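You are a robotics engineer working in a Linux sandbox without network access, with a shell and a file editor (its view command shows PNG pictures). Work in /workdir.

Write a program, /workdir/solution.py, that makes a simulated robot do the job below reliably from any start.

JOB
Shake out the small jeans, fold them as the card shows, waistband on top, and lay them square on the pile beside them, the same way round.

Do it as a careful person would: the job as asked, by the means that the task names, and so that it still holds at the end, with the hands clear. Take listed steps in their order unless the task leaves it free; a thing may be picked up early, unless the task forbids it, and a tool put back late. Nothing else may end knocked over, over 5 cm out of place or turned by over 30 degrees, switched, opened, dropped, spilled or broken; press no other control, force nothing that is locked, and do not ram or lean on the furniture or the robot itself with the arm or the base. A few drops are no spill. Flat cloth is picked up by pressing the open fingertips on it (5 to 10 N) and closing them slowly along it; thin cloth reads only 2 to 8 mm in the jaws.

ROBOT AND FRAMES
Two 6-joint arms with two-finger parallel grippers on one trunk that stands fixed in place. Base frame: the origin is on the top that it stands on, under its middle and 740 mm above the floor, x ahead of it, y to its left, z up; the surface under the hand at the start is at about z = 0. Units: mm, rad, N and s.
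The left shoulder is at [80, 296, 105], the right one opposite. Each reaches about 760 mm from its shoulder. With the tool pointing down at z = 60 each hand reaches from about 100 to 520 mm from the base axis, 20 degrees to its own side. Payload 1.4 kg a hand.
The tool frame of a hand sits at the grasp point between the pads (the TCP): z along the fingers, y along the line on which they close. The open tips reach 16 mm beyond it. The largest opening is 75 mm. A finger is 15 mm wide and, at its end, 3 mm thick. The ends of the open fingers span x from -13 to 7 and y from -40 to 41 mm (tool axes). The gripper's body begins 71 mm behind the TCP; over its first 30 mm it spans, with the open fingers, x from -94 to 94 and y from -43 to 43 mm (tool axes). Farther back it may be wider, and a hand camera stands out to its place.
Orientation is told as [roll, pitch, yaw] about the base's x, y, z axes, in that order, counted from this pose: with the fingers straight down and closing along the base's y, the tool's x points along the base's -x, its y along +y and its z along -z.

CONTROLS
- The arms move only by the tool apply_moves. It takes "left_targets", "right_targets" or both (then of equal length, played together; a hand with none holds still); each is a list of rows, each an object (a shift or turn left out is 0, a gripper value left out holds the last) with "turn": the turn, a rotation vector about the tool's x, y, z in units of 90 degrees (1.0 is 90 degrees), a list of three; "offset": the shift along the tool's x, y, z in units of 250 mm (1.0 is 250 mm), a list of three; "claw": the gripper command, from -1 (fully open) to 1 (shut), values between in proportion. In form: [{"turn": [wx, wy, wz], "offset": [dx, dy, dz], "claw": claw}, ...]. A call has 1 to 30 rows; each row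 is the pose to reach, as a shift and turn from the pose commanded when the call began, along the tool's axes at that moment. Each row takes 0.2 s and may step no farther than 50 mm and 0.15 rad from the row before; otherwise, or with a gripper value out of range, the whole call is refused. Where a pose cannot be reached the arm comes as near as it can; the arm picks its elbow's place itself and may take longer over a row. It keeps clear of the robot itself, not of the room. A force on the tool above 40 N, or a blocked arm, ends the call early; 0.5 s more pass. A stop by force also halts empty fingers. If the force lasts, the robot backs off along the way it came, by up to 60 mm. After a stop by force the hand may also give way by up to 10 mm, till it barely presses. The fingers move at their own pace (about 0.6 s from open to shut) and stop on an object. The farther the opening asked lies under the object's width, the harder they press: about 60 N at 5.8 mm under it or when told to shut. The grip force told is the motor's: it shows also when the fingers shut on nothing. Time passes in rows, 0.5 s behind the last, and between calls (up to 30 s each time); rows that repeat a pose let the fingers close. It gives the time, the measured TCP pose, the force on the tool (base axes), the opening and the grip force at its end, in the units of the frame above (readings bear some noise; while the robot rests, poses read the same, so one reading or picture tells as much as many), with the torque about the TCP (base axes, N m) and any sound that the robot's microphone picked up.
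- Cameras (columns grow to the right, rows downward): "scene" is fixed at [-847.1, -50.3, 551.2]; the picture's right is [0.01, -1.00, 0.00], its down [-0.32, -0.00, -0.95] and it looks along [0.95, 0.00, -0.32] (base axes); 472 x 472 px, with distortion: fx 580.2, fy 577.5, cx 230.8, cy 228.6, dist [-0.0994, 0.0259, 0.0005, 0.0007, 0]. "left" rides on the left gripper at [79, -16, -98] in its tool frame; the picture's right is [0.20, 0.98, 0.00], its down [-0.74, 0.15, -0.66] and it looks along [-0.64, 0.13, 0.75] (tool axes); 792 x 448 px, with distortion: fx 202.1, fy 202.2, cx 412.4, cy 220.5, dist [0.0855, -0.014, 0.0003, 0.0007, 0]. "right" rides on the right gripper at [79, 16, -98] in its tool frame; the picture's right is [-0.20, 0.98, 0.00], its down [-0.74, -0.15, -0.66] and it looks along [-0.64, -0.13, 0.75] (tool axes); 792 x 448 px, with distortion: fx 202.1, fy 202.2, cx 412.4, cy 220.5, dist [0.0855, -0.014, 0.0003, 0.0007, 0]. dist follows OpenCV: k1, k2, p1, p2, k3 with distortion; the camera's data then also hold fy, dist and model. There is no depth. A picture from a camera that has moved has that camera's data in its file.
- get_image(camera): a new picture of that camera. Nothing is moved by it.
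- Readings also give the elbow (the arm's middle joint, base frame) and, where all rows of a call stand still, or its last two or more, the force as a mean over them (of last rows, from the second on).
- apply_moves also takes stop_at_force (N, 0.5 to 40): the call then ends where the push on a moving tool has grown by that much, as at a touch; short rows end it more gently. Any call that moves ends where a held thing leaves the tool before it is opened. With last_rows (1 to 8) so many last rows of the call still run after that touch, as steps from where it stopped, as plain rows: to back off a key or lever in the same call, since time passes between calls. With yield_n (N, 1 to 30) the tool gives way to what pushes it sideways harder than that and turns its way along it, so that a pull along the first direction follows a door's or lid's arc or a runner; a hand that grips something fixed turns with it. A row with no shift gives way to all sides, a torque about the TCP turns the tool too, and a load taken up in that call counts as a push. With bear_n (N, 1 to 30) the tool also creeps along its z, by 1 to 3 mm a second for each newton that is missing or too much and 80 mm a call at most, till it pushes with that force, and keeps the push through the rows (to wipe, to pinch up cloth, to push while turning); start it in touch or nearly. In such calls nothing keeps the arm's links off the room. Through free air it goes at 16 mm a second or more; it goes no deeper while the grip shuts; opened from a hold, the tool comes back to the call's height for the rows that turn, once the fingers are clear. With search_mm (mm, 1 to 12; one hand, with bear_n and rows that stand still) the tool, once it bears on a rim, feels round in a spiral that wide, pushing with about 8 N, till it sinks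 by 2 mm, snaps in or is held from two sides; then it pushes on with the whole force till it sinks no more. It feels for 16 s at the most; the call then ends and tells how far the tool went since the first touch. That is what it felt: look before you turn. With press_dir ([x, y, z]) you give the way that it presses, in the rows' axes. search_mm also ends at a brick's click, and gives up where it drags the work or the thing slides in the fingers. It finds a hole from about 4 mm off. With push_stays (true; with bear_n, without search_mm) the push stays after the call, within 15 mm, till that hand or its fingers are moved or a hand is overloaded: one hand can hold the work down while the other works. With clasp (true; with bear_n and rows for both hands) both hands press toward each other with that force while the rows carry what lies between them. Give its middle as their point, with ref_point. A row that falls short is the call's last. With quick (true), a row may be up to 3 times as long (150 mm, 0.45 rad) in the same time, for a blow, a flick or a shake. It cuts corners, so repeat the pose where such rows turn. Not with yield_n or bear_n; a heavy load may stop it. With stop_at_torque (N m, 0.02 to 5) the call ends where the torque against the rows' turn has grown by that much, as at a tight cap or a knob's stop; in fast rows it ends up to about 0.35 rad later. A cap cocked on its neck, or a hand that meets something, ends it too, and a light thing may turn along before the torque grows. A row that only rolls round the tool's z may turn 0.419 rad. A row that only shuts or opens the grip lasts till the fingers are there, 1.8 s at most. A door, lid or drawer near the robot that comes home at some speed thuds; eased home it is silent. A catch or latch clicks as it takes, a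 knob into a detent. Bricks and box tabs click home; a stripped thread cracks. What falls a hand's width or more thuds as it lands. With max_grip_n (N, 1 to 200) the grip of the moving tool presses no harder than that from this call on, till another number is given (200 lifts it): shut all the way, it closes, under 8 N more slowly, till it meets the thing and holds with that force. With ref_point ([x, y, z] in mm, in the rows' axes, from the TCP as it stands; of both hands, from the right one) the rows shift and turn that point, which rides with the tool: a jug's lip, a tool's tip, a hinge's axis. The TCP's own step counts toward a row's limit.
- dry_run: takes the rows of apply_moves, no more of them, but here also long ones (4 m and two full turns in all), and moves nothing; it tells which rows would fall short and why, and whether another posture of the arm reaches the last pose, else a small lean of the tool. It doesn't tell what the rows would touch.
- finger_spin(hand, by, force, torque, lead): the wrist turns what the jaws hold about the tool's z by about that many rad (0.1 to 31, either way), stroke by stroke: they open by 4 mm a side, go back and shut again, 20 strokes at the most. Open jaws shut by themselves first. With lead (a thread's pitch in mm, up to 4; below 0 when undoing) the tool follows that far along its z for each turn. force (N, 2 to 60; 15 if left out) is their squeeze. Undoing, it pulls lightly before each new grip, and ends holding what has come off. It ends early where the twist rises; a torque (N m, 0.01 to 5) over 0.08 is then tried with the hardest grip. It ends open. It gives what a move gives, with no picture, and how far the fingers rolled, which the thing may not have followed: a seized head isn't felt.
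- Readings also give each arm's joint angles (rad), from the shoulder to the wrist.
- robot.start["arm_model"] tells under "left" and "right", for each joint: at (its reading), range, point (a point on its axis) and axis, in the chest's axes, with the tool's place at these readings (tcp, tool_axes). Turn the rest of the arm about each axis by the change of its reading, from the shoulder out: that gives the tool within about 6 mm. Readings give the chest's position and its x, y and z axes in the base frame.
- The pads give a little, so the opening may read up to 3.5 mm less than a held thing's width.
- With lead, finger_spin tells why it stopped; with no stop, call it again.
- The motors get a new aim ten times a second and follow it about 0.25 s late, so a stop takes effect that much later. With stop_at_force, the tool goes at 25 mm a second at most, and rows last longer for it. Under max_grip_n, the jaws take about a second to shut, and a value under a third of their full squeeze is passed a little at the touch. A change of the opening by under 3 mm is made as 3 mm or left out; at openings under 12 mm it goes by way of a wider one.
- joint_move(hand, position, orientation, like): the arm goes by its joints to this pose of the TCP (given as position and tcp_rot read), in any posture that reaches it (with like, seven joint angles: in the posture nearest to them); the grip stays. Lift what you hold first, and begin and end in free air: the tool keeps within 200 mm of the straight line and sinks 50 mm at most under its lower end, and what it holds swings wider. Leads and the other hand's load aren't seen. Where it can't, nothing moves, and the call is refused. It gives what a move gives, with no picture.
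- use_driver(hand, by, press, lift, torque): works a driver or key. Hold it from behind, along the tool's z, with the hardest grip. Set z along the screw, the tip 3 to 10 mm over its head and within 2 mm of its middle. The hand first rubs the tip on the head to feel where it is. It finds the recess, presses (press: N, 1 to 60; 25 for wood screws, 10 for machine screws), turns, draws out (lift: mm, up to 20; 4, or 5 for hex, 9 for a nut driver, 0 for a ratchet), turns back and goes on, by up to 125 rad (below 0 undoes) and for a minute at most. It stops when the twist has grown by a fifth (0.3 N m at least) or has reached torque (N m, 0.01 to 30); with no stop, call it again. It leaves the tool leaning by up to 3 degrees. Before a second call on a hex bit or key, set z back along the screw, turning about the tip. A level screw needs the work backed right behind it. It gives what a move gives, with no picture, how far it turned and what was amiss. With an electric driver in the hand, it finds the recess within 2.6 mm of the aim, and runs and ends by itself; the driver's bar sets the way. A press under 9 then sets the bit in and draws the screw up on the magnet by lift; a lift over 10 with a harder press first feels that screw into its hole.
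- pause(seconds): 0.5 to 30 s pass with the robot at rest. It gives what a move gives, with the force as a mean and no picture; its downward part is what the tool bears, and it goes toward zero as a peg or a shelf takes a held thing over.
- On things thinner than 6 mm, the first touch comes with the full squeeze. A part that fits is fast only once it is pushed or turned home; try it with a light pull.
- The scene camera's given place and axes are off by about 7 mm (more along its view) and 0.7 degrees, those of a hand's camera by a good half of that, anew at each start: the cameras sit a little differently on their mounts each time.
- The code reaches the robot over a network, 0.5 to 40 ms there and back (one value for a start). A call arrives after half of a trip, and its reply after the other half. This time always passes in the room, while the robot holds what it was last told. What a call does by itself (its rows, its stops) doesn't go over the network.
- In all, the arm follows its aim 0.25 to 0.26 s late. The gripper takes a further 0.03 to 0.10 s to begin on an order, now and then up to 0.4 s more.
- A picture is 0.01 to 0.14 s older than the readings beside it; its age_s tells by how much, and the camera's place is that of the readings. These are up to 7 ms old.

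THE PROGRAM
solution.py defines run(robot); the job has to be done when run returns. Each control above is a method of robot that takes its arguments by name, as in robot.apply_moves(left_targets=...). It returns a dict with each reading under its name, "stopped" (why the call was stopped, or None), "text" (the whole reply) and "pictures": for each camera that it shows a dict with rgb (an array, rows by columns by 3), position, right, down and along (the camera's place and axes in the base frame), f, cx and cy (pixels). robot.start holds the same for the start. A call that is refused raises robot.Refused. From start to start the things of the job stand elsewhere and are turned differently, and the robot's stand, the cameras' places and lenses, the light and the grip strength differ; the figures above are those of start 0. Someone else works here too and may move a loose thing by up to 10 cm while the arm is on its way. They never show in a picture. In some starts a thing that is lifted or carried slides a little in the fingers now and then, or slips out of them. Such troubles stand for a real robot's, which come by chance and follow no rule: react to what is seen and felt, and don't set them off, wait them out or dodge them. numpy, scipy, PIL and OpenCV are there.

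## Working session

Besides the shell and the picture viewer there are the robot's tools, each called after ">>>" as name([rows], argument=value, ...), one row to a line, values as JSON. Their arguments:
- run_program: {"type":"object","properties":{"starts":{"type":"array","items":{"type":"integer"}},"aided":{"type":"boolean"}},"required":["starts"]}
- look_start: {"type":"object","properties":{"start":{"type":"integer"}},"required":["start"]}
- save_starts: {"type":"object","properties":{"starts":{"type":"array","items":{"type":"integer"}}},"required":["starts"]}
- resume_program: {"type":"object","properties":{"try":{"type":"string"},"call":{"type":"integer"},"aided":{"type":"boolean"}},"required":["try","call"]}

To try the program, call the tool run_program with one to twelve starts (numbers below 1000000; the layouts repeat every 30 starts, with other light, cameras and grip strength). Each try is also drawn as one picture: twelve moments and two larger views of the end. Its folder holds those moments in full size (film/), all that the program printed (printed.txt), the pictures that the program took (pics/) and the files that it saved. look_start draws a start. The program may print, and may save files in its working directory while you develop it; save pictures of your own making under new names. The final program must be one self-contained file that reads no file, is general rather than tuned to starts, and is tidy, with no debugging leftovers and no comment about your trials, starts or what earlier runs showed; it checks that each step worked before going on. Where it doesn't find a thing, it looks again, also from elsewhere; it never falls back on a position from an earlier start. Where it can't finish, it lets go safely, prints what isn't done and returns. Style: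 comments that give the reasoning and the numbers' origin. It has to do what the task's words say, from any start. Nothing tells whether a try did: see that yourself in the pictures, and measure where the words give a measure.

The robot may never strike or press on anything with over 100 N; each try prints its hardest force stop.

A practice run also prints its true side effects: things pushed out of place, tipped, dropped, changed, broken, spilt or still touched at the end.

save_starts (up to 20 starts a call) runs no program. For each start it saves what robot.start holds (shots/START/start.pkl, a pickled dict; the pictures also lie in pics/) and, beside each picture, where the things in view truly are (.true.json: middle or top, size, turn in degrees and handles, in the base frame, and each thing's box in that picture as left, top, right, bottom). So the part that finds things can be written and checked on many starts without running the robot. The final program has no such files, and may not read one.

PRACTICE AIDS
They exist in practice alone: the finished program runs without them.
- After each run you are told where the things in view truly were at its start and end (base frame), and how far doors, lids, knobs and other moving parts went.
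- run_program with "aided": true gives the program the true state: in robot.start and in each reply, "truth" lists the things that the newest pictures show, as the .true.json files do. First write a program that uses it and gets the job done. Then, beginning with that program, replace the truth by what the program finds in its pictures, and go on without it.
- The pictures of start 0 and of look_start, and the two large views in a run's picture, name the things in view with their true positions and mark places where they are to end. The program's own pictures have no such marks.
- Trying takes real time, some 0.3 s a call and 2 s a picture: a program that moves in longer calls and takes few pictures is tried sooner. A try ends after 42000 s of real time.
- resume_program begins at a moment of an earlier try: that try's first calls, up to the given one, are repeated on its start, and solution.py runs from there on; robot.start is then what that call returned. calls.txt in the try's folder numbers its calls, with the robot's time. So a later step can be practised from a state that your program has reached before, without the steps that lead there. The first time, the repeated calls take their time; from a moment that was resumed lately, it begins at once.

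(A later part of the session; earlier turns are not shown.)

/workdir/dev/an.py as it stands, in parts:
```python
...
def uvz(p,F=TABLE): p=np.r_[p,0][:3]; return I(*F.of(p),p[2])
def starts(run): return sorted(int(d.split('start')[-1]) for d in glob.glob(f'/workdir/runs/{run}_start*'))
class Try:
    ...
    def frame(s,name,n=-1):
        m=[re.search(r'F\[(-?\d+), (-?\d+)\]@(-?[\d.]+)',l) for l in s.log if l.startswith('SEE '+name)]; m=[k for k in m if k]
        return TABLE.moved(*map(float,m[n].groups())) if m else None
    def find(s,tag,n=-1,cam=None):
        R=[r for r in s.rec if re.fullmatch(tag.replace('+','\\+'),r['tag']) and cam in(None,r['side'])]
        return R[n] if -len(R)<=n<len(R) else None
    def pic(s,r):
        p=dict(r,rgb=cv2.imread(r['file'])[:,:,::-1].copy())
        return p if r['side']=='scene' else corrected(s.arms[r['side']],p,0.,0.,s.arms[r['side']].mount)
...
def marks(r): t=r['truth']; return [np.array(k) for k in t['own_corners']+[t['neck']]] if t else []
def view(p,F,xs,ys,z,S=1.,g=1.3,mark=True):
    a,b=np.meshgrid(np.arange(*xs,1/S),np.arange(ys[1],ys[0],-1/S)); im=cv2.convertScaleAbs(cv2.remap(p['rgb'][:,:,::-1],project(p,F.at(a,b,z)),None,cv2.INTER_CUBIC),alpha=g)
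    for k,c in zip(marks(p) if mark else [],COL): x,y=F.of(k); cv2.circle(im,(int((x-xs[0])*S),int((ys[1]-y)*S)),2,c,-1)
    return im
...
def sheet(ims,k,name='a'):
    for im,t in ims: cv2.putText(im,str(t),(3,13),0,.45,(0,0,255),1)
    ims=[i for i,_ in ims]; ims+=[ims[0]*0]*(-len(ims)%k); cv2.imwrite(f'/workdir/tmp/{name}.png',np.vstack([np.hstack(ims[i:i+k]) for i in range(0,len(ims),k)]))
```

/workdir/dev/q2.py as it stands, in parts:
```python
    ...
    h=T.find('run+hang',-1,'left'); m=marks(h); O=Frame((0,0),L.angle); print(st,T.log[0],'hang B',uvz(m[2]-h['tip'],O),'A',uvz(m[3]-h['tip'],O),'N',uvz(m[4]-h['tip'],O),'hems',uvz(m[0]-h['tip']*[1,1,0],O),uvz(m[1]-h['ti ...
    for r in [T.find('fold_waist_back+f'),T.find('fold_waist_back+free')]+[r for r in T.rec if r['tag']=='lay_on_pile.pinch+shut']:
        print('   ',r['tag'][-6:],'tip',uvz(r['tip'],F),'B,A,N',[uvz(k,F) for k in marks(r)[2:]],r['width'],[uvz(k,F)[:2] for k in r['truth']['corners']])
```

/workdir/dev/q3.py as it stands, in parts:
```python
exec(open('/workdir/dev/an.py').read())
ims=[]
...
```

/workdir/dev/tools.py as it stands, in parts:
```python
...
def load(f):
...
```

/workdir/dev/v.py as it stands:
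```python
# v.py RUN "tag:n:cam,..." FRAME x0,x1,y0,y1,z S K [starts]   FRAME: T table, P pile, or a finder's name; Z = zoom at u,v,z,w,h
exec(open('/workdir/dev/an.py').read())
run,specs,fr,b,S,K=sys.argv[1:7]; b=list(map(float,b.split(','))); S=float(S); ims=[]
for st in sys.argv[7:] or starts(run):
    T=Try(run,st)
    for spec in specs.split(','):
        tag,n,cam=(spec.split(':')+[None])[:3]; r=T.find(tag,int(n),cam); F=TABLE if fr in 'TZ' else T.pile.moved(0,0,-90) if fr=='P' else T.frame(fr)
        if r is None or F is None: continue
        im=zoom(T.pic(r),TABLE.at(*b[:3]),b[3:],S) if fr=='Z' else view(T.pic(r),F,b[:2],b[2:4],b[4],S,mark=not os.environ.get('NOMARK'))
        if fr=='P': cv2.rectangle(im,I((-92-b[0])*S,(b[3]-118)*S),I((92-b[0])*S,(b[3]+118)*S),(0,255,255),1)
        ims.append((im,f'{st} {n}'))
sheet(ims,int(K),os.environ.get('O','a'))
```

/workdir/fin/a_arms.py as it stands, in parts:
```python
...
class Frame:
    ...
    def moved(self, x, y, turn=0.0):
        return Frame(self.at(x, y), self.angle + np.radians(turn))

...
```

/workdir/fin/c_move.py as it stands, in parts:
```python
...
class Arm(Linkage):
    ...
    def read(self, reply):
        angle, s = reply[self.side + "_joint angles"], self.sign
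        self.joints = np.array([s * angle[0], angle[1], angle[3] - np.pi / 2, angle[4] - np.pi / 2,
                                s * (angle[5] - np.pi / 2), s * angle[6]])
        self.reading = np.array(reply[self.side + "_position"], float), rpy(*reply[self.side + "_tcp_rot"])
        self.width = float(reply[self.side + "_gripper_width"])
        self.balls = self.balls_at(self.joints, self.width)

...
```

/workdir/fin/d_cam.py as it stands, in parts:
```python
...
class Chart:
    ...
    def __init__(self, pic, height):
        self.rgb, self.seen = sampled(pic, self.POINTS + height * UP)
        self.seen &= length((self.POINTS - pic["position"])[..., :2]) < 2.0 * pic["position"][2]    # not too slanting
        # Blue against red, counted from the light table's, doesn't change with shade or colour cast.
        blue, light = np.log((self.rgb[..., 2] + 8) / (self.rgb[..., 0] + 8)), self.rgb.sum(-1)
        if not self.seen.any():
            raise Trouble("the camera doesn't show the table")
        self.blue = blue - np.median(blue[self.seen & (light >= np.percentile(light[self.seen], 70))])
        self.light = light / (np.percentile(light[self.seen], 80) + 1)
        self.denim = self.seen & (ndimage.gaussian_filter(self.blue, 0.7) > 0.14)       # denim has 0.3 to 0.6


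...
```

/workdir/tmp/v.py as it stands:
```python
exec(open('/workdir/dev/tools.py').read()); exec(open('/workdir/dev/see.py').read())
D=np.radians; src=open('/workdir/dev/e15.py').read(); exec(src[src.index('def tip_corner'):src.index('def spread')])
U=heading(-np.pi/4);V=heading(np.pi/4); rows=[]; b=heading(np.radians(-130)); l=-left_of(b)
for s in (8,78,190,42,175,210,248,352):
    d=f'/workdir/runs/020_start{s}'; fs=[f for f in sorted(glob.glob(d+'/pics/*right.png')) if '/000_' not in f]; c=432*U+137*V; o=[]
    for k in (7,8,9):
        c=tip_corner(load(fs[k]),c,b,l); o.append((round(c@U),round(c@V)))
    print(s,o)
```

View /workdir/tmp/a.png

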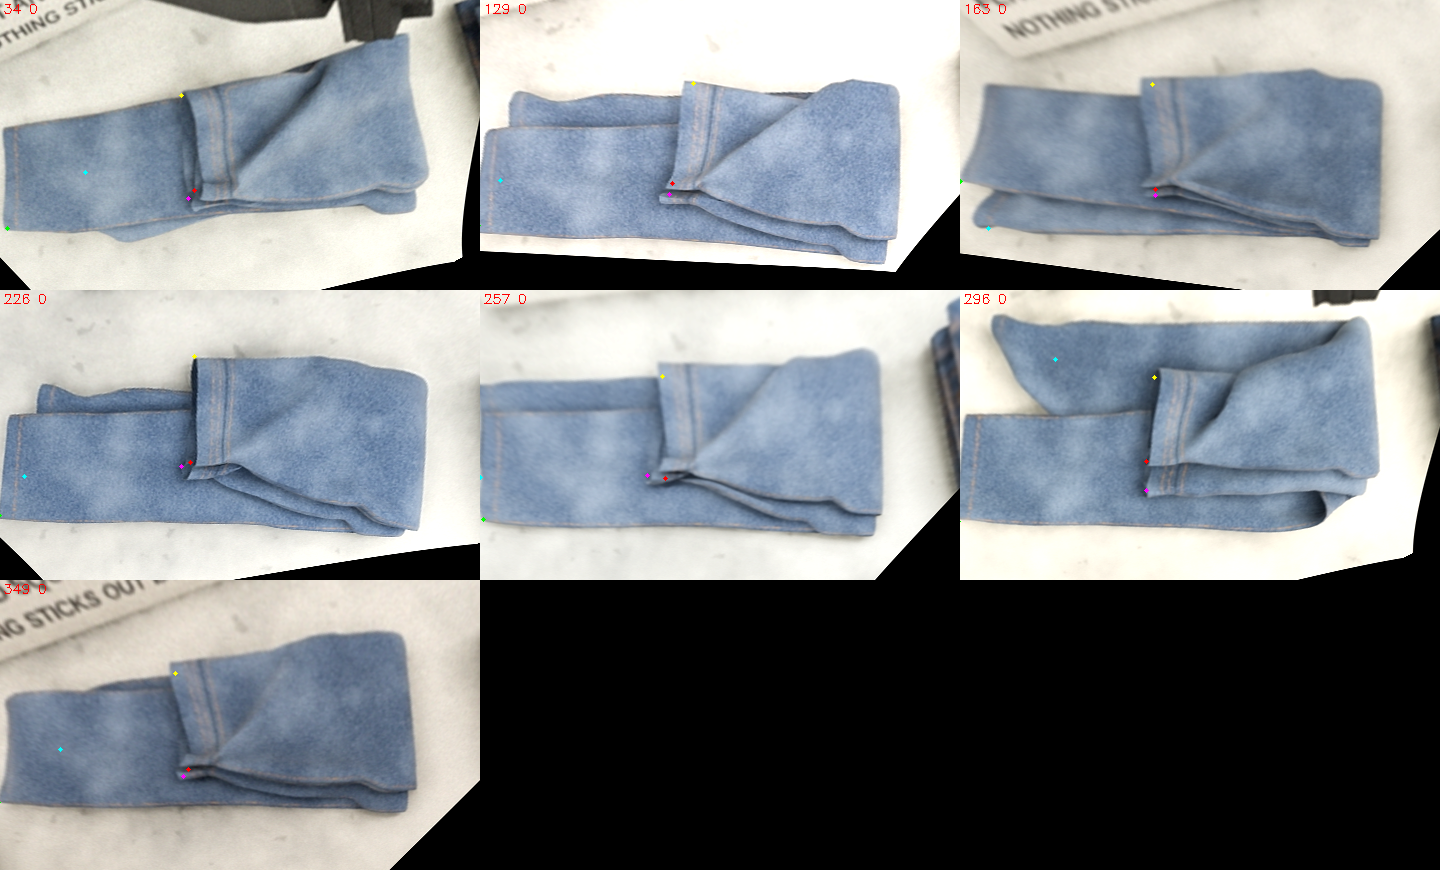

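View /workdir/tmp/b.png

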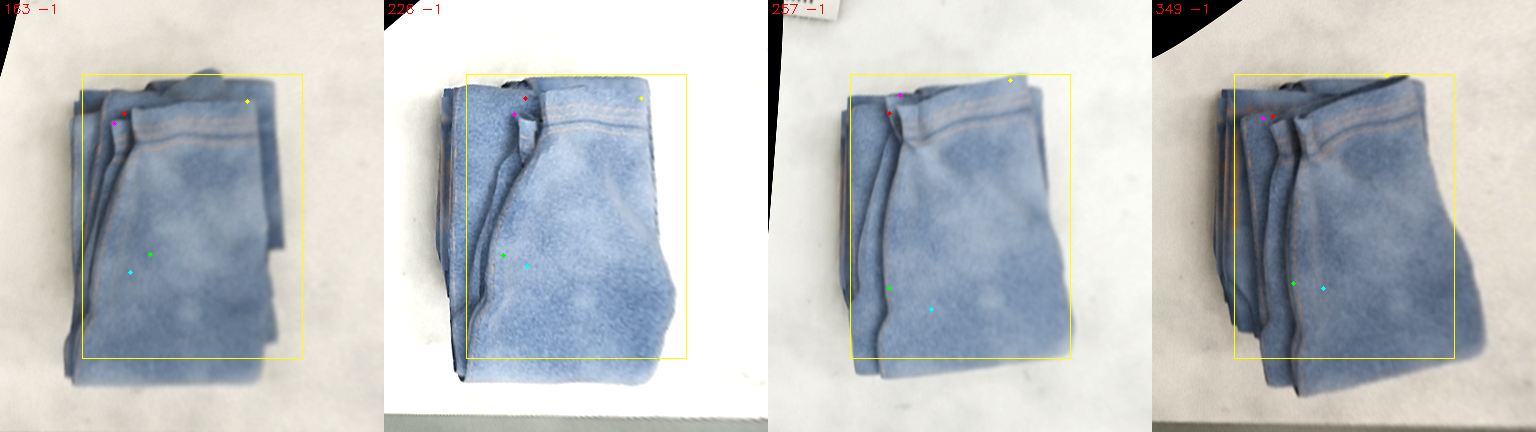

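```bash
cd /workdir && ls shots | head -40 | tr '\n' ' '; f=$(ls shots/*/pics/*scene*.true.json 2>/dev/null | head -1); [ -z "$f" ] && f=$(find shots start0 -name "*scene*true.json" | head -1); echo $f; python3 -c "
import json,sys
d=json.load(open('$f'))
for t in (d if isinstance(d,list) else d.get('things',d)): print(t)
"; cat runs/028_start257/printed.txt | head; ls runs/028_start257; cat dev/fake.py dev/fakesee.py dev/dry.sh
```

```text
0 1 10 11 12 13 14 15 16 17 18 19 2 20 21 22 23 24 25 26 27 28 29 3 4 5 6 7 8 9 shots/0/pics/000_scene.true.json
{'name': 'small jeans', 'centre': [211.0, -97.0, 19.0], 'corners': [[54.0, -6.0, 20.0], [241.0, -387.0, 9.0], [337.0, -345.0, 9.0], [260.0, 21.0, 30.0]], 'top_z': 74.0, 'own_corners': [[241.0, -387.0, 9.0], [308.0, -116.0, 5.0], [297.0, -121.0, 8.0], [198.0, -57.0, 2.0]], 'lies_open': 0.39, 'neck': [279.0, -27.0, 3.0], 'box': [185, 274, 358, 343]}
{'name': 'folded small jeans', 'centre': [459.0, -445.0, 64.0], 'size': [186.0, 241.0, 26.0], 'yaw': -45.0, 'tilt': 0, 'foot_top_z': [52.0, 77.0], 'box': [343, 225, 464, 266]}
{'name': 'folded small jeans', 'centre': [449.0, -448.0, 39.0], 'size': [186.0, 241.0, 26.0], 'yaw': -44.0, 'tilt': 0, 'foot_top_z': [24.0, 53.0], 'box': [344, 245, 464, 277]}
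{'name': 'folded small jeans', 'centre': [460.0, -445.0, 13.0], 'size': [186.0, 241.0, 26.0], 'yaw': -46.0, 'tilt': 0, 'foot_top_z': [-1.0, 27.0], 'box': [342, 255, 462, 286]}
{'name': 'jeans folding card', 'centre': [509.0, -61.0, 133.0], 'size': [420.0, 193.0, 265.0], 'yaw': -51.0, 'tilt': 0, 'foot_top_z': [0.0, 265.0], 'box': [148, 141, 326, 295]}
calls.txt
film
film.png
log.txt
pics
printed.txt
rec.pkl
solution.py
# kinematic stand-in for the robot: checks that the program runs, no cloth
import sys,os,pickle,json,runpy,time,numpy as np
st=int(sys.argv[1]); d=f'/workdir/tmp/fake_start{st}'; os.makedirs(d,exist_ok=True); os.chdir(d)
G={'__name__':'solution'}; src=open('/workdir/solution.py').read().split('# ====')
exec(compile(src[0],'/workdir/solution.py','exec'),G); exec(open('/workdir/dev/fakesee.py').read(),G); exec(compile('\n'*src[0].count('\n')+'#'+src[1],'/workdir/solution.py','exec'),G)
OLD=runpy.run_path('/workdir/dev/base_v1.py')
class Fake:
    class Refused(Exception): pass
    def __init__(s):
        s.start=pickle.load(open(f'/workdir/shots/{st%30}/start.pkl','rb')); T={}
        for c in('scene','left','right'):
            for t in json.load(open(f'/workdir/shots/{st%30}/pics/000_{c}.true.json'))['things']: T[t['name'],t['centre'][2]]=t
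        s.start['truth']=list(T.values()); s.s=dict(s.start)
    def apply_moves(s,quick=False,**k):
        s.s=dict(s.s); txt=''
        for side in('left','right'):
            rows=k.get(side+'_targets')
            if not rows: continue
            p0=np.array(s.s[side+'_position']); R0=G['rpy'](*s.s[side+'_tcp_rot'])
            pp,RR=p0,R0; assert len(rows)<=30
            for i,r in enumerate(rows):
                p=p0+R0@np.array(r['offset'])*250; R=R0@G['rotmat'](np.array(r['turn'])*np.pi/2); q,m=OLD['ik'](side,p,R)
                if m<-0.02: txt+=f' reach {side} {i} {m:.2f}'
                k3=3 if quick else 1
                assert np.linalg.norm(p-pp)<=50*k3 and np.linalg.norm(G['rotvec'](RR.T@R))<=.15*k3,(i,np.linalg.norm(p-pp),np.linalg.norm(G['rotvec'](RR.T@R)))
                pp,RR=p,R
            g=1 if side=='right' else -1
            s.s[side+'_position']=p; s.s[side+'_tcp_rot']=G['Rotation'].from_matrix(R@G['TOOL_DOWN']).as_euler('xyz')
            s.s[side+'_joint angles']=[g*q[0],q[1],0,q[2]+np.pi/2,q[3]+np.pi/2,g*q[4]+np.pi/2,g*q[5]]; s.s[side+'_gripper_width']=max(G['fake_width'](),round(37.5*(1-r['claw'])))
            n=len(rows)
        s.s['t']=round(s.s['t']+n*.2+.5,1); s.s['text']=txt; return s.s
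    def get_image(s,camera): return {'pictures':{camera:s.start['pictures'][camera]},'truth':s.start['truth']}
    def pause(s,seconds): return s.s
G['run'](Fake())
def _T(arm,name): return [t for t in arm.robot.start['truth'] if t['name']==name][-1]
def calibrate(arm,pics,known=()): return pics
def find_card(pics): c=_T(ARMS['right'],'jeans folding card'); return Card(Frame(c['centre'],np.radians(c['yaw'])).moved(0,-96.5),230.)
def _heap():
    t=_T(ARMS['right'],'small jeans'); a0,b0=np.array([241.,-387]),np.array([279.,-27]); a,b=np.array(t['own_corners'][0][:2]),np.array(t['neck'][:2])
    return Frame(b,bearing(b-a)).at(*Frame(b0,bearing(b0-a0)).of(np.load('/workdir/tmp/heap0.npy')))
def cloth_in(room,pics): return [np.array([_T(ARMS['right'],'folded small jeans')['centre']]),_heap()]
def patches(room,denim):
    if 'legs' in STATE: return [STATE['legs'].at(*np.meshgrid(np.arange(0,420,2),np.arange(0,175,2))).reshape(-1,3)]
    return [_heap()]
def pile_top(*a): return 69.
def find_pile(room,pic,near,top): return Pile(Frame(_T(ARMS['right'],'folded small jeans')['centre'],np.pi/4),236,184,69)
def changed(*a): return 0.
def find_corner(points,guess,*a): return guess
def free_corner(*a): return TABLE.at(432,95)
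def find_legs(room,pic,lane): STATE['legs']=lane.moved(-415,-90,-5); return STATE['legs']
def fake_width(): return 14 if 'legs' in STATE else 3
#!/bin/bash
# dry.sh s1 s2 : kinematic dry runs
cd /workdir; for s in "$@"; do python3 dev/fake.py $s & done; wait
for s in "$@"; do echo "== $s"; grep -v "  move\|^PIC\|^HELD\|^SEE\|^CAL" tmp/fake_start$s/log.txt | cut -c1-${C:-300}; grep "  move" tmp/fake_start$s/log.txt | tail -1; grep -o "cpu [0-9.]*" tmp/fake_start$s/log.txt | awk '{s+=$2} END {print "cpu",s}'; done
```

```bash
cd /workdir && cat runs/028_start257/log.txt | cut -c1-210 | sed -n '/take_corner.look_for/,$p' | grep -v "^PIC" | awk '!/spread/'
```

```text
  move take_corner.look_for r 11 t 60.3 cpu 0.4 wall 347 tip [267, 245, 146] err [1, -1, 2] F [-1, 0, -1] w 14.1 
SEE find_corner F[290, 127]@128
  plan take_corner.pinch gap [21] tip [0, 0, 0, 0, 0, 0, 0, 0] turn ['2/4/4', '0/0/0', '0/0/0', '0/1/1', '0/1/1', '5/4/5', '7/6/8', '11/7/13']
  move take_corner.pinch r 9 t 64.5 cpu 1.7 wall 352 tip [280, 117, 88] err [-1, 1, 0] F [-2, -1, -1] w 14.1 
SEE changed 0
  move take_corner.pinch r 3 t 65.6 cpu 0.1 wall 354 tip [281, 117, 27] err [0, 1, 2] F [0, 0, 1] w 42.1 
  move take_corner.touch_down r 2 t 66.5 cpu 0.0 wall 354 tip [280, 115, 24] err [0, 0, 1] F [0, 1, 0] w 42.1 
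  move take_corner.touch_down r 3 t 67.7 cpu 0.0 wall 370 tip [280, 115, 2] err [-2, 4, 8] F [0, -1, 6] w 42.1 
  move take_corner.stroke r 7 t 69.6 cpu 0.0 wall 414 tip [272, 124, 2] err [0, 6, 12] F [1, 0, 8] w 4.4 
HELD take_corner.pinch 4.4
  move take_corner r 16 t 73.3 cpu 0.0 wall 491 tip [137, 95, 642] err [-3, 10, -28] F [0, 0, -1] w 4.2 
SEE lane_in F[524, 80]@-8
SEE outermost [457, 56, 0]
SEE opening_angle 82.2
SEE free_corner [457, 56, 0]
LAY 0 [218] [457, 56, 0]
SEE outermost [459, 58, 0]
SEE opening_angle 78.4
SEE free_corner [459, 58, 0]
LAY 1 [219] [459, 58, 0]
SEE outermost [447, 62, 0]
SEE opening_angle 90.5
SEE free_corner [447, 62, 0]
LAY 2 [209] [447, 62, 0]
  plan join_corners gap [36] tip [0, 0, 0] turn ['2/4/4', '1/3/3', '2/31/31']
  move join_corners r 6 t 115.7 cpu 0.3 wall 1260 tip [443, -30, 101] err [-3, -3, -4] F [-1, 1, -2] w 3.4 
SEE outermost [446, 78, 0]
  plan join_corners gap [82] tip [0, 0, 0] turn ['0/6/6', '1/17/17', '1/10/10']
  move join_corners r 4 t 117.2 cpu 0.2 wall 1293 tip [434, 52, 57] err [-2, -2, 2] F [-2, 0, -1] w 3.4 
SEE outermost [445, 87, 0]
  move join_corners r 3 t 119.1 cpu 0.8 wall 1333 tip [433, 70, 33] err [-1, -1, 1] F [-1, 1, 0] w 3.4 
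  move join_corners.touch_down r 3 t 120.2 cpu 0.0 wall 1359 tip [433, 71, 11] err [-2, 3, 11] F [0, 0, 7] w 3.4 
  move join_corners.stroke r 6 t 121.9 cpu 0.0 wall 1396 tip [429, 83, 5] err [-2, -9, 11] F [-1, -2, 5] w 46.1 
HELD join_corners 46.1
  move join_corners.stroke r 7 t 123.9 cpu 0.0 wall 1443 tip [430, 81, 5] err [-5, -1, 12] F [0, 0, 7] w 7.5 
HELD join_corners 7.5
  plan join_corners gap [35] tip [0, 0, 0, 0, 0, 0] turn ['0/0/0', '3/2/3', '11/13/11', '8/12/12', '1/0/0', '4/9/9']
  move run r 29 t 131.3 cpu 1.1 wall 1591 tip [14, 163, 649] err [-5, 13, -16] F [-1, -2, -5] w 6.4 
  move run.shake r 10 t 133.8 cpu 0.0 wall 1641 tip [12, 163, 644] err [-7, 13, -21] F [0, -2, -4] w 6.4 
  plan fold_waist_back gap [64] tip [0, 0, 0, 0, 0, 0, 0, 0] turn ['1/4/4', '3/3/4', '1/3/3', '2/13/12', '4/8/8', '3/8/8', '2/0/2', '4/2/4']
  move fold_waist_back r 2 t 135.6 cpu 0.8 wall 1674 tip [13, 161, 646] err [-6, 11, -19] F [-1, 0, -4] w 6.4 
  move fold_waist_back r 2 t 136.5 cpu 0.0 wall 1692 tip [15, 157, 651] err [-9, 18, -30] F [-1, 0, -6] w 6.4 
  move fold_waist_back r 20 t 141.2 cpu 0.0 wall 1772 tip [584, 73, 243] err [-4, 1, -5] F [0, 0, -2] w 6.2 
SEE find_corner F[125, 48]@-14
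SEE find_legs F[125, 48]@-14
  plan fold_waist_back gap [15] tip [0, 0, 0, 0, 0, 0, 0, 0] turn ['2/1/2', '8/12/13', '9/5/8', '7/3/8', '3/4/4', '7/7/6', '3/8/8', '6/4/8']
  move fold_waist_back r 16 t 145.7 cpu 0.8 wall 1853 tip [371, 91, 79] err [2, -1, 0] F [1, 0, 0] w 6.2 
  move fold_waist_back r 4 t 147.1 cpu 0.0 wall 1881 tip [325, 52, 45] err [3, 0, 2] F [1, -2, 0] w 6.2 
  plan fold_waist_back gap [18] tip [0, 0, 0, 0] turn ['1/2/2', '2/6/6', '5/13/13', '7/13/13']
  move fold_waist_back.let_go r 7 t 149.3 cpu 0.2 wall 1910 tip [319, 13, 154] err [0, 1, -1] F [0, -1, -1] w 32.2 
  move lay_on_pile.look_at_pile r 9 t 151.8 cpu 0.2 wall 1913 tip [567, 22, 436] err [-2, 0, -2] F [-2, 0, -2] w 14.2 
SEE find_pile (F[685, 1]@90 234 194 69)
  move lay_on_pile.look_at_jeans r 5 t 153.6 cpu 0.2 wall 1915 tip [412, 19, 354] err [1, 1, 3] F [1, -1, 1] w 14.2 
  plan lay_on_pile.pinch gap [22] tip [0, 0, 0, 0, 0, 0, 0, 0, 0, 0, 0, 0, 0, 0, 0, 0, 0] turn ['4/0/4', '0/0/0', '0/0/0', '1/0/1', '1/1/1', '3/3/4', '2/5/6', '15/1/15', '15/4/16', '5/1/5', '2/0/2', '9/2/9', '1
  move lay_on_pile.pinch r 10 t 158.2 cpu 2.1 wall 1920 tip [326, 86, 101] err [1, 0, 2] F [1, 0, 1] w 14.2 
SEE changed 0.028
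  move lay_on_pile.pinch r 3 t 159.4 cpu 0.1 wall 1922 tip [325, 88, 38] err [0, 2, 2] F [0, 0, 0] w 75.0 
  move lay_on_pile.touch_down r 2 t 160.3 cpu 0.0 wall 1923 tip [325, 85, 34] err [0, 1, 0] F [0, 0, 0] w 75.0 
  move lay_on_pile.touch_down r 2 t 161.2 cpu 0.0 wall 1923 tip [324, 84, 34] err [-1, -1, -2] F [0, 0, 0] w 75.0 
  move lay_on_pile.touch_down r 3 t 162.3 cpu 0.0 wall 1936 tip [321, 79, 11] err [5, 24, 18] F [0, -2, 10] w 74.8 
  move lay_on_pile.stroke r 11 t 165.6 cpu 0.0 wall 2024 tip [341, 79, 14] err [4, 33, 21] F [-1, 2, 9] w 11.6 
HELD lay_on_pile.pinch 11.6
  move lay_on_pile r 19 t 169.9 cpu 0.0 wall 2157 tip [664, -115, 309] err [-9, 4, -13] F [0, 0, -1] w 10.4 
  move lay_on_pile r 2 t 170.8 cpu 0.0 wall 2181 tip [673, -119, 320] err [-7, 4, -14] F [2, -2, 0] w 10.4 
  move lay_on_pile r 15 t 174.4 cpu 0.0 wall 2283 tip [673, 92, 104] err [0, -7, 5] F [-3, -2, 0] w 10.2 
  move lay_on_pile.let_go r 7 t 176.3 cpu 0.0 wall 2324 tip [646, 140, 191] err [1, 0, -7] F [-4, -2, -2] w 42.2 
  move run r 17 t 180.4 cpu 0.2 wall 2328 tip [671, 16, 441] err [0, 2, -4] F [-1, 0, -1] w 14.2 
END {'name': 'small jeans', 'centre': [486.0, -481.0, 94.0], 'corners': [[499.0, -354.0, 80.0], [343.0, -517.0, 85.0], [479.0, -624.0, 97.0], [609.0, -435.0, 112.0]], 'top_z': 128.0, 'own_corners': [[410.0, -48
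```

```bash
cd /workdir && python3 - <<'E'
import re
s=open('fin/d_cam.py').read()
s=s.replace("""        self.denim = self.seen & (ndimage.gaussian_filter(self.blue, 0.7) > 0.14)       # denim has 0.3 to 0.6
""","""        # Denim has 0.3 to 0.6; closing bridges its yellow stitches.
        self.denim = ndimage.binary_closing(self.seen & (ndimage.gaussian_filter(self.blue, 0.7) > 0.14), iterations=2)
""")
open('fin/d_cam.py','w').write(s)
E
cat > dev/q4.py <<'E'
exec(open('/workdir/dev/an.py').read())
ims=[]
for st in (34,129,163,226,257,296,349):
  for tag in ('lay_on_pile.look_at_jeans','lay_on_pile.pinch'):
    T=Try('028',st); r=T.find(tag,0); F=T.frame('find_legs')
    if r is None: ims.append((ims[0][0]*0,'')); continue
    p=T.pic(r); print(st,tag,uvz(p['position'],F))
    im=view(p,F,(130,290),(0,170),24,2.4); ims.append((im,st))
sheet(ims,4)
E
python3 dev/q4.py
```

```text
34 lay_on_pile.look_at_jeans [129, 121, 338]
34 lay_on_pile.pinch [160, -45, 154]
129 lay_on_pile.look_at_jeans [360, 11, 459]
129 lay_on_pile.pinch [163, -47, 151]
163 lay_on_pile.look_at_jeans [425, -7, 392]
163 lay_on_pile.pinch [164, -48, 150]
226 lay_on_pile.look_at_jeans [116, 47, 399]
226 lay_on_pile.pinch [160, -47, 148]
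257 lay_on_pile.look_at_jeans [283, -86, 432]
257 lay_on_pile.pinch [159, -51, 152]
296 lay_on_pile.look_at_jeans [100, 80, 380]
296 lay_on_pile.pinch [162, -41, 158]
349 lay_on_pile.look_at_jeans [342, -18, 397]
349 lay_on_pile.pinch [163, -51, 153]
```

View /workdir/tmp/a.png

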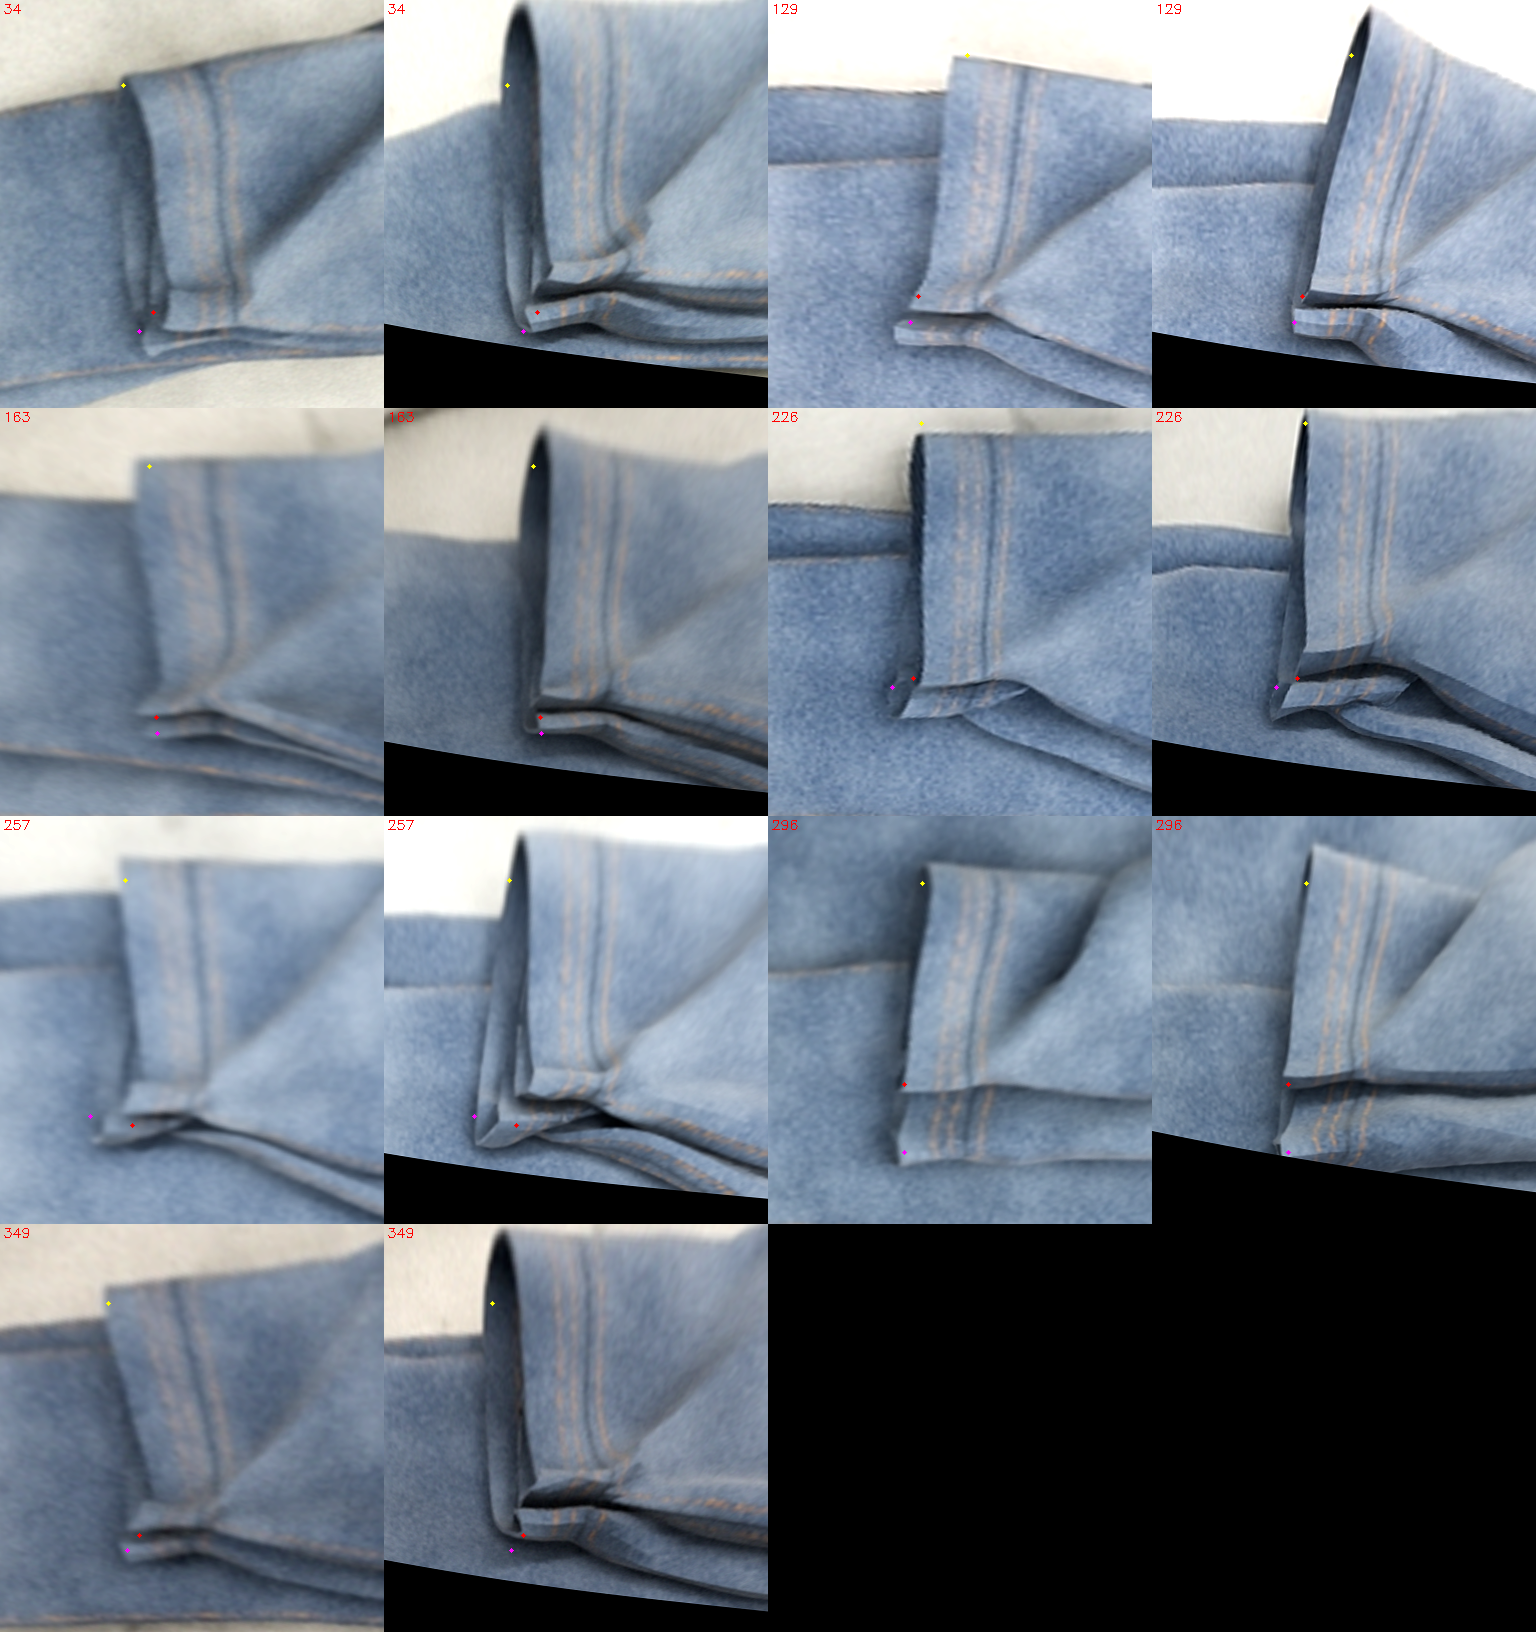

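```bash
cd /workdir && cat > dev/q5.py <<'E'
exec(open('/workdir/dev/an.py').read())
run=sys.argv[1]
for st in sys.argv[2:] or starts(run):
    T=Try(run,st); F=T.frame('find_legs'); P=T.pile.moved(0,0,-90)
    R=[r for r in T.rec if r['tag'] in('lay_on_pile+f','lay_on_pile+free')]
    if not R: continue
    r=T.find('lay_on_pile.pinch+shut'); t=r['truth']; print(st,'est pile',uvz(T.frame('find_pile').origin,P),'shut tip',uvz(r['tip'],F),'C',uvz(t['centre'],F),[uvz(k,F) for k in t['corners']])
    for r in R:
        t=r['truth']; print('   tip',uvz(r['tip'],P),'C',uvz(t['centre'],P),'BAN',[uvz(k,P) for k in marks(r)[2:]],'cor',[uvz(k,P) for k in t['corners']],'hems',[uvz(k,P) for k in marks(r)[:2]],r['width'])
E
python3 dev/q5.py 028; grep -h "plan lay_on_pile" runs/028_start{163,226,257,349}/log.txt | cut -c100-400; python3 dev/v.py 028 "lay_on_pile+f:0,lay_on_pile+f:1,lay_on_pile+free:0" Z 680,-30,170,460,400 0.8 3 163 226 257 349
```

```text
129 est pile [-7, -6, 0] shut tip [200, 79, 8] C [287, 68, 13] [[78, 38, 9], [434, -28, 10], [439, 148, 16], [127, 145, 6]]
   tip [-373, 69, 60] C [-322, 41, 13] BAN [[-384, 29, 24], [-386, 16, 24], [-350, 121, 26]] cor [[-577, 48, 8], [-191, -91, 14], [-148, 79, 20], [-503, 165, 5]] hems [[-577, 48, 8], [-548, 77, 7]] 59.5
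   tip [-374, 69, 61] C [-305, 37, 13] BAN [[-369, 25, 26], [-372, 8, 24], [-341, 120, 24]] cor [[-548, 45, 8], [-177, -92, 10], [-133, 78, 16], [-472, 155, 3]] hems [[-548, 45, 8], [-516, 66, 6]] 59.7
   tip [-28, -121, 313] C [-76, -81, 162] BAN [[-127, -64, 1], [-98, -89, 2], [-103, 30, 1]] cor [[-173, 13, 96], [-96, -168, 150], [21, -115, 322], [-107, 44, 79]] hems [[-59, -89, 191], [-51, -119, 199]] 9.5
   tip [-19, 90, 103] C [-77, -8, 69] BAN [[-127, -64, 1], [-98, -90, 2], [-103, 30, 1]] cor [[-187, 18, 32], [-137, -150, 35], [42, 6, 84], [-17, 107, 113]] hems [[-54, -18, 92], [-43, -16, 95]] 9.1
   tip [-47, 134, 193] C [-78, -8, 69] BAN [[-127, -64, 1], [-98, -90, 2], [-103, 30, 1]] cor [[-187, 18, 32], [-134, -151, 43], [41, 6, 84], [-14, 110, 110]] hems [[-55, -20, 89], [-43, -19, 93]] 42.2
163 est pile [-13, -1, 0] shut tip [205, 82, 13] C [259, 73, 12] [[60, 13, 11], [407, -16, 13], [418, 141, 11], [62, 152, 2]]
   tip [-37, -121, 308] C [-30, -131, 208] BAN [[-73, -139, 320], [-80, -129, 303], [30, -109, 319]] cor [[-105, -180, 110], [42, -199, 136], [57, -67, 191], [-103, -86, 280]] hems [[-31, -81, 152], [-52, -92, 150]] 8.5
   tip [-22, 89, 106] C [-21, -10, 93] BAN [[-55, 86, 129], [-60, 78, 115], [42, 99, 90]] cor [[-98, 80, 83], [-102, -137, 89], [54, -134, 98], [25, 122, 88]] hems [[-35, -32, 82], [-51, -47, 79]] 7.6
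   tip [-49, 139, 195] C [-21, -11, 92] BAN [[-56, 86, 131], [-64, 77, 116], [46, 95, 100]] cor [[-100, 78, 83], [-101, -139, 83], [54, -139, 93], [26, 121, 89]] hems [[-35, -32, 82], [-52, -47, 79]] 41.6
226 est pile [-11, 3, 0] shut tip [204, 84, 15] C [260, 80, 12] [[34, 43, 8], [412, -3, 16], [422, 143, 17], [67, 144, 5]]
   tip [-31, -115, 310] C [-23, -131, 214] BAN [[-62, -120, 322], [-66, -122, 308], [37, -96, 325]] cor [[-110, -86, 286], [-91, -188, 114], [54, -205, 144], [37, -72, 183]] hems [[-51, -79, 139], [-32, -104, 166]] 8.8
   tip [-22, 93, 102] C [-20, -6, 94] BAN [[-49, 95, 111], [-52, 85, 105], [45, 102, 84]] cor [[-95, 103, 85], [-92, -136, 93], [53, -128, 100], [46, 105, 91]] hems [[-60, -33, 79], [-40, -42, 82]] 8.0
   tip [-52, 140, 190] C [-19, -8, 93] BAN [[-42, 98, 116], [-51, 85, 111], [54, 98, 85]] cor [[-96, 102, 85], [-93, -139, 98], [54, -136, 92], [57, 100, 93]] hems [[-60, -33, 79], [-40, -42, 82]] 42.0
257 est pile [-4, -8, 0] shut tip [202, 82, 14] C [244, 76, 13] [[45, 3, 9], [390, -13, 16], [392, 161, 17], [42, 129, 21]]
   tip [-26, -124, 309] C [-11, -129, 217] BAN [[-68, -141, 323], [-57, -115, 324], [32, -117, 343]] cor [[-91, -79, 292], [-83, -165, 99], [84, -185, 152], [35, -68, 177]] hems [[-45, -81, 139], [-18, -107, 134]] 10.4
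   tip [-16, 83, 104] C [-6, -5, 94] BAN [[-57, 81, 126], [-49, 98, 105], [38, 116, 118]] cor [[-86, 93, 80], [-81, -131, 87], [91, -106, 101], [45, 117, 112]] hems [[-59, -60, 80], [-24, -78, 79]] 10.2
   tip [-44, 131, 191] C [-6, -6, 94] BAN [[-59, 86, 128], [-49, 100, 104], [42, 113, 118]] cor [[-86, 93, 80], [-81, -132, 85], [91, -112, 97], [49, 114, 112]] hems [[-59, -60, 79], [-24, -78, 79]] 42.2
0/4', '0/0/0', '0/0/0', '1/0/1', '1/1/1', '3/3/3', '4/5/6', '19/2/19', '21/3/21', '12/2/12', '10/1/10', '17/2/17', '20/8/21', '21/8/22', '23/7/24', '28/7/29', '33/11/33']
0/4', '0/0/0', '0/0/0', '1/0/1', '1/1/1', '3/3/4', '2/5/5', '15/2/15', '14/4/15', '4/1/4', '3/0/3', '10/2/10', '15/7/17', '17/8/19', '20/7/22', '25/8/27', '31/11/31']
0/4', '0/0/0', '0/0/0', '1/0/1', '1/1/1', '3/3/4', '2/5/6', '15/1/15', '15/4/16', '5/1/5', '2/0/2', '9/2/9', '14/8/16', '15/11/18', '17/11/21', '23/12/25', '28/14/29']
/3', '1/1/1', '1/1/1', '1/0/1', '1/2/1', '3/3/4', '1/5/5', '13/1/13', '16/4/16', '5/1/5', '3/0/3', '9/2/9', '14/7/15', '16/7/17', '19/6/20', '24/7/25', '29/10/29']Traceback (most recent call last):
  File "/workdir/dev/q5.py", line 7, in <module>
    r=T.find('lay_on_pile.pinch+shut'); t=r['truth']; print(st,'est pile',uvz(T.frame('find_pile').origin,P),'shut tip',uvz(r['tip'],F),'C',uvz(t['centre'],F),[uvz(k,F) for k in t['corners']])
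                                                                                                                        ~~~^^^^^^^^^^^^
  File "<string>", line 5, in uvz
AttributeError: 'NoneType' object has no attribute 'of'
```

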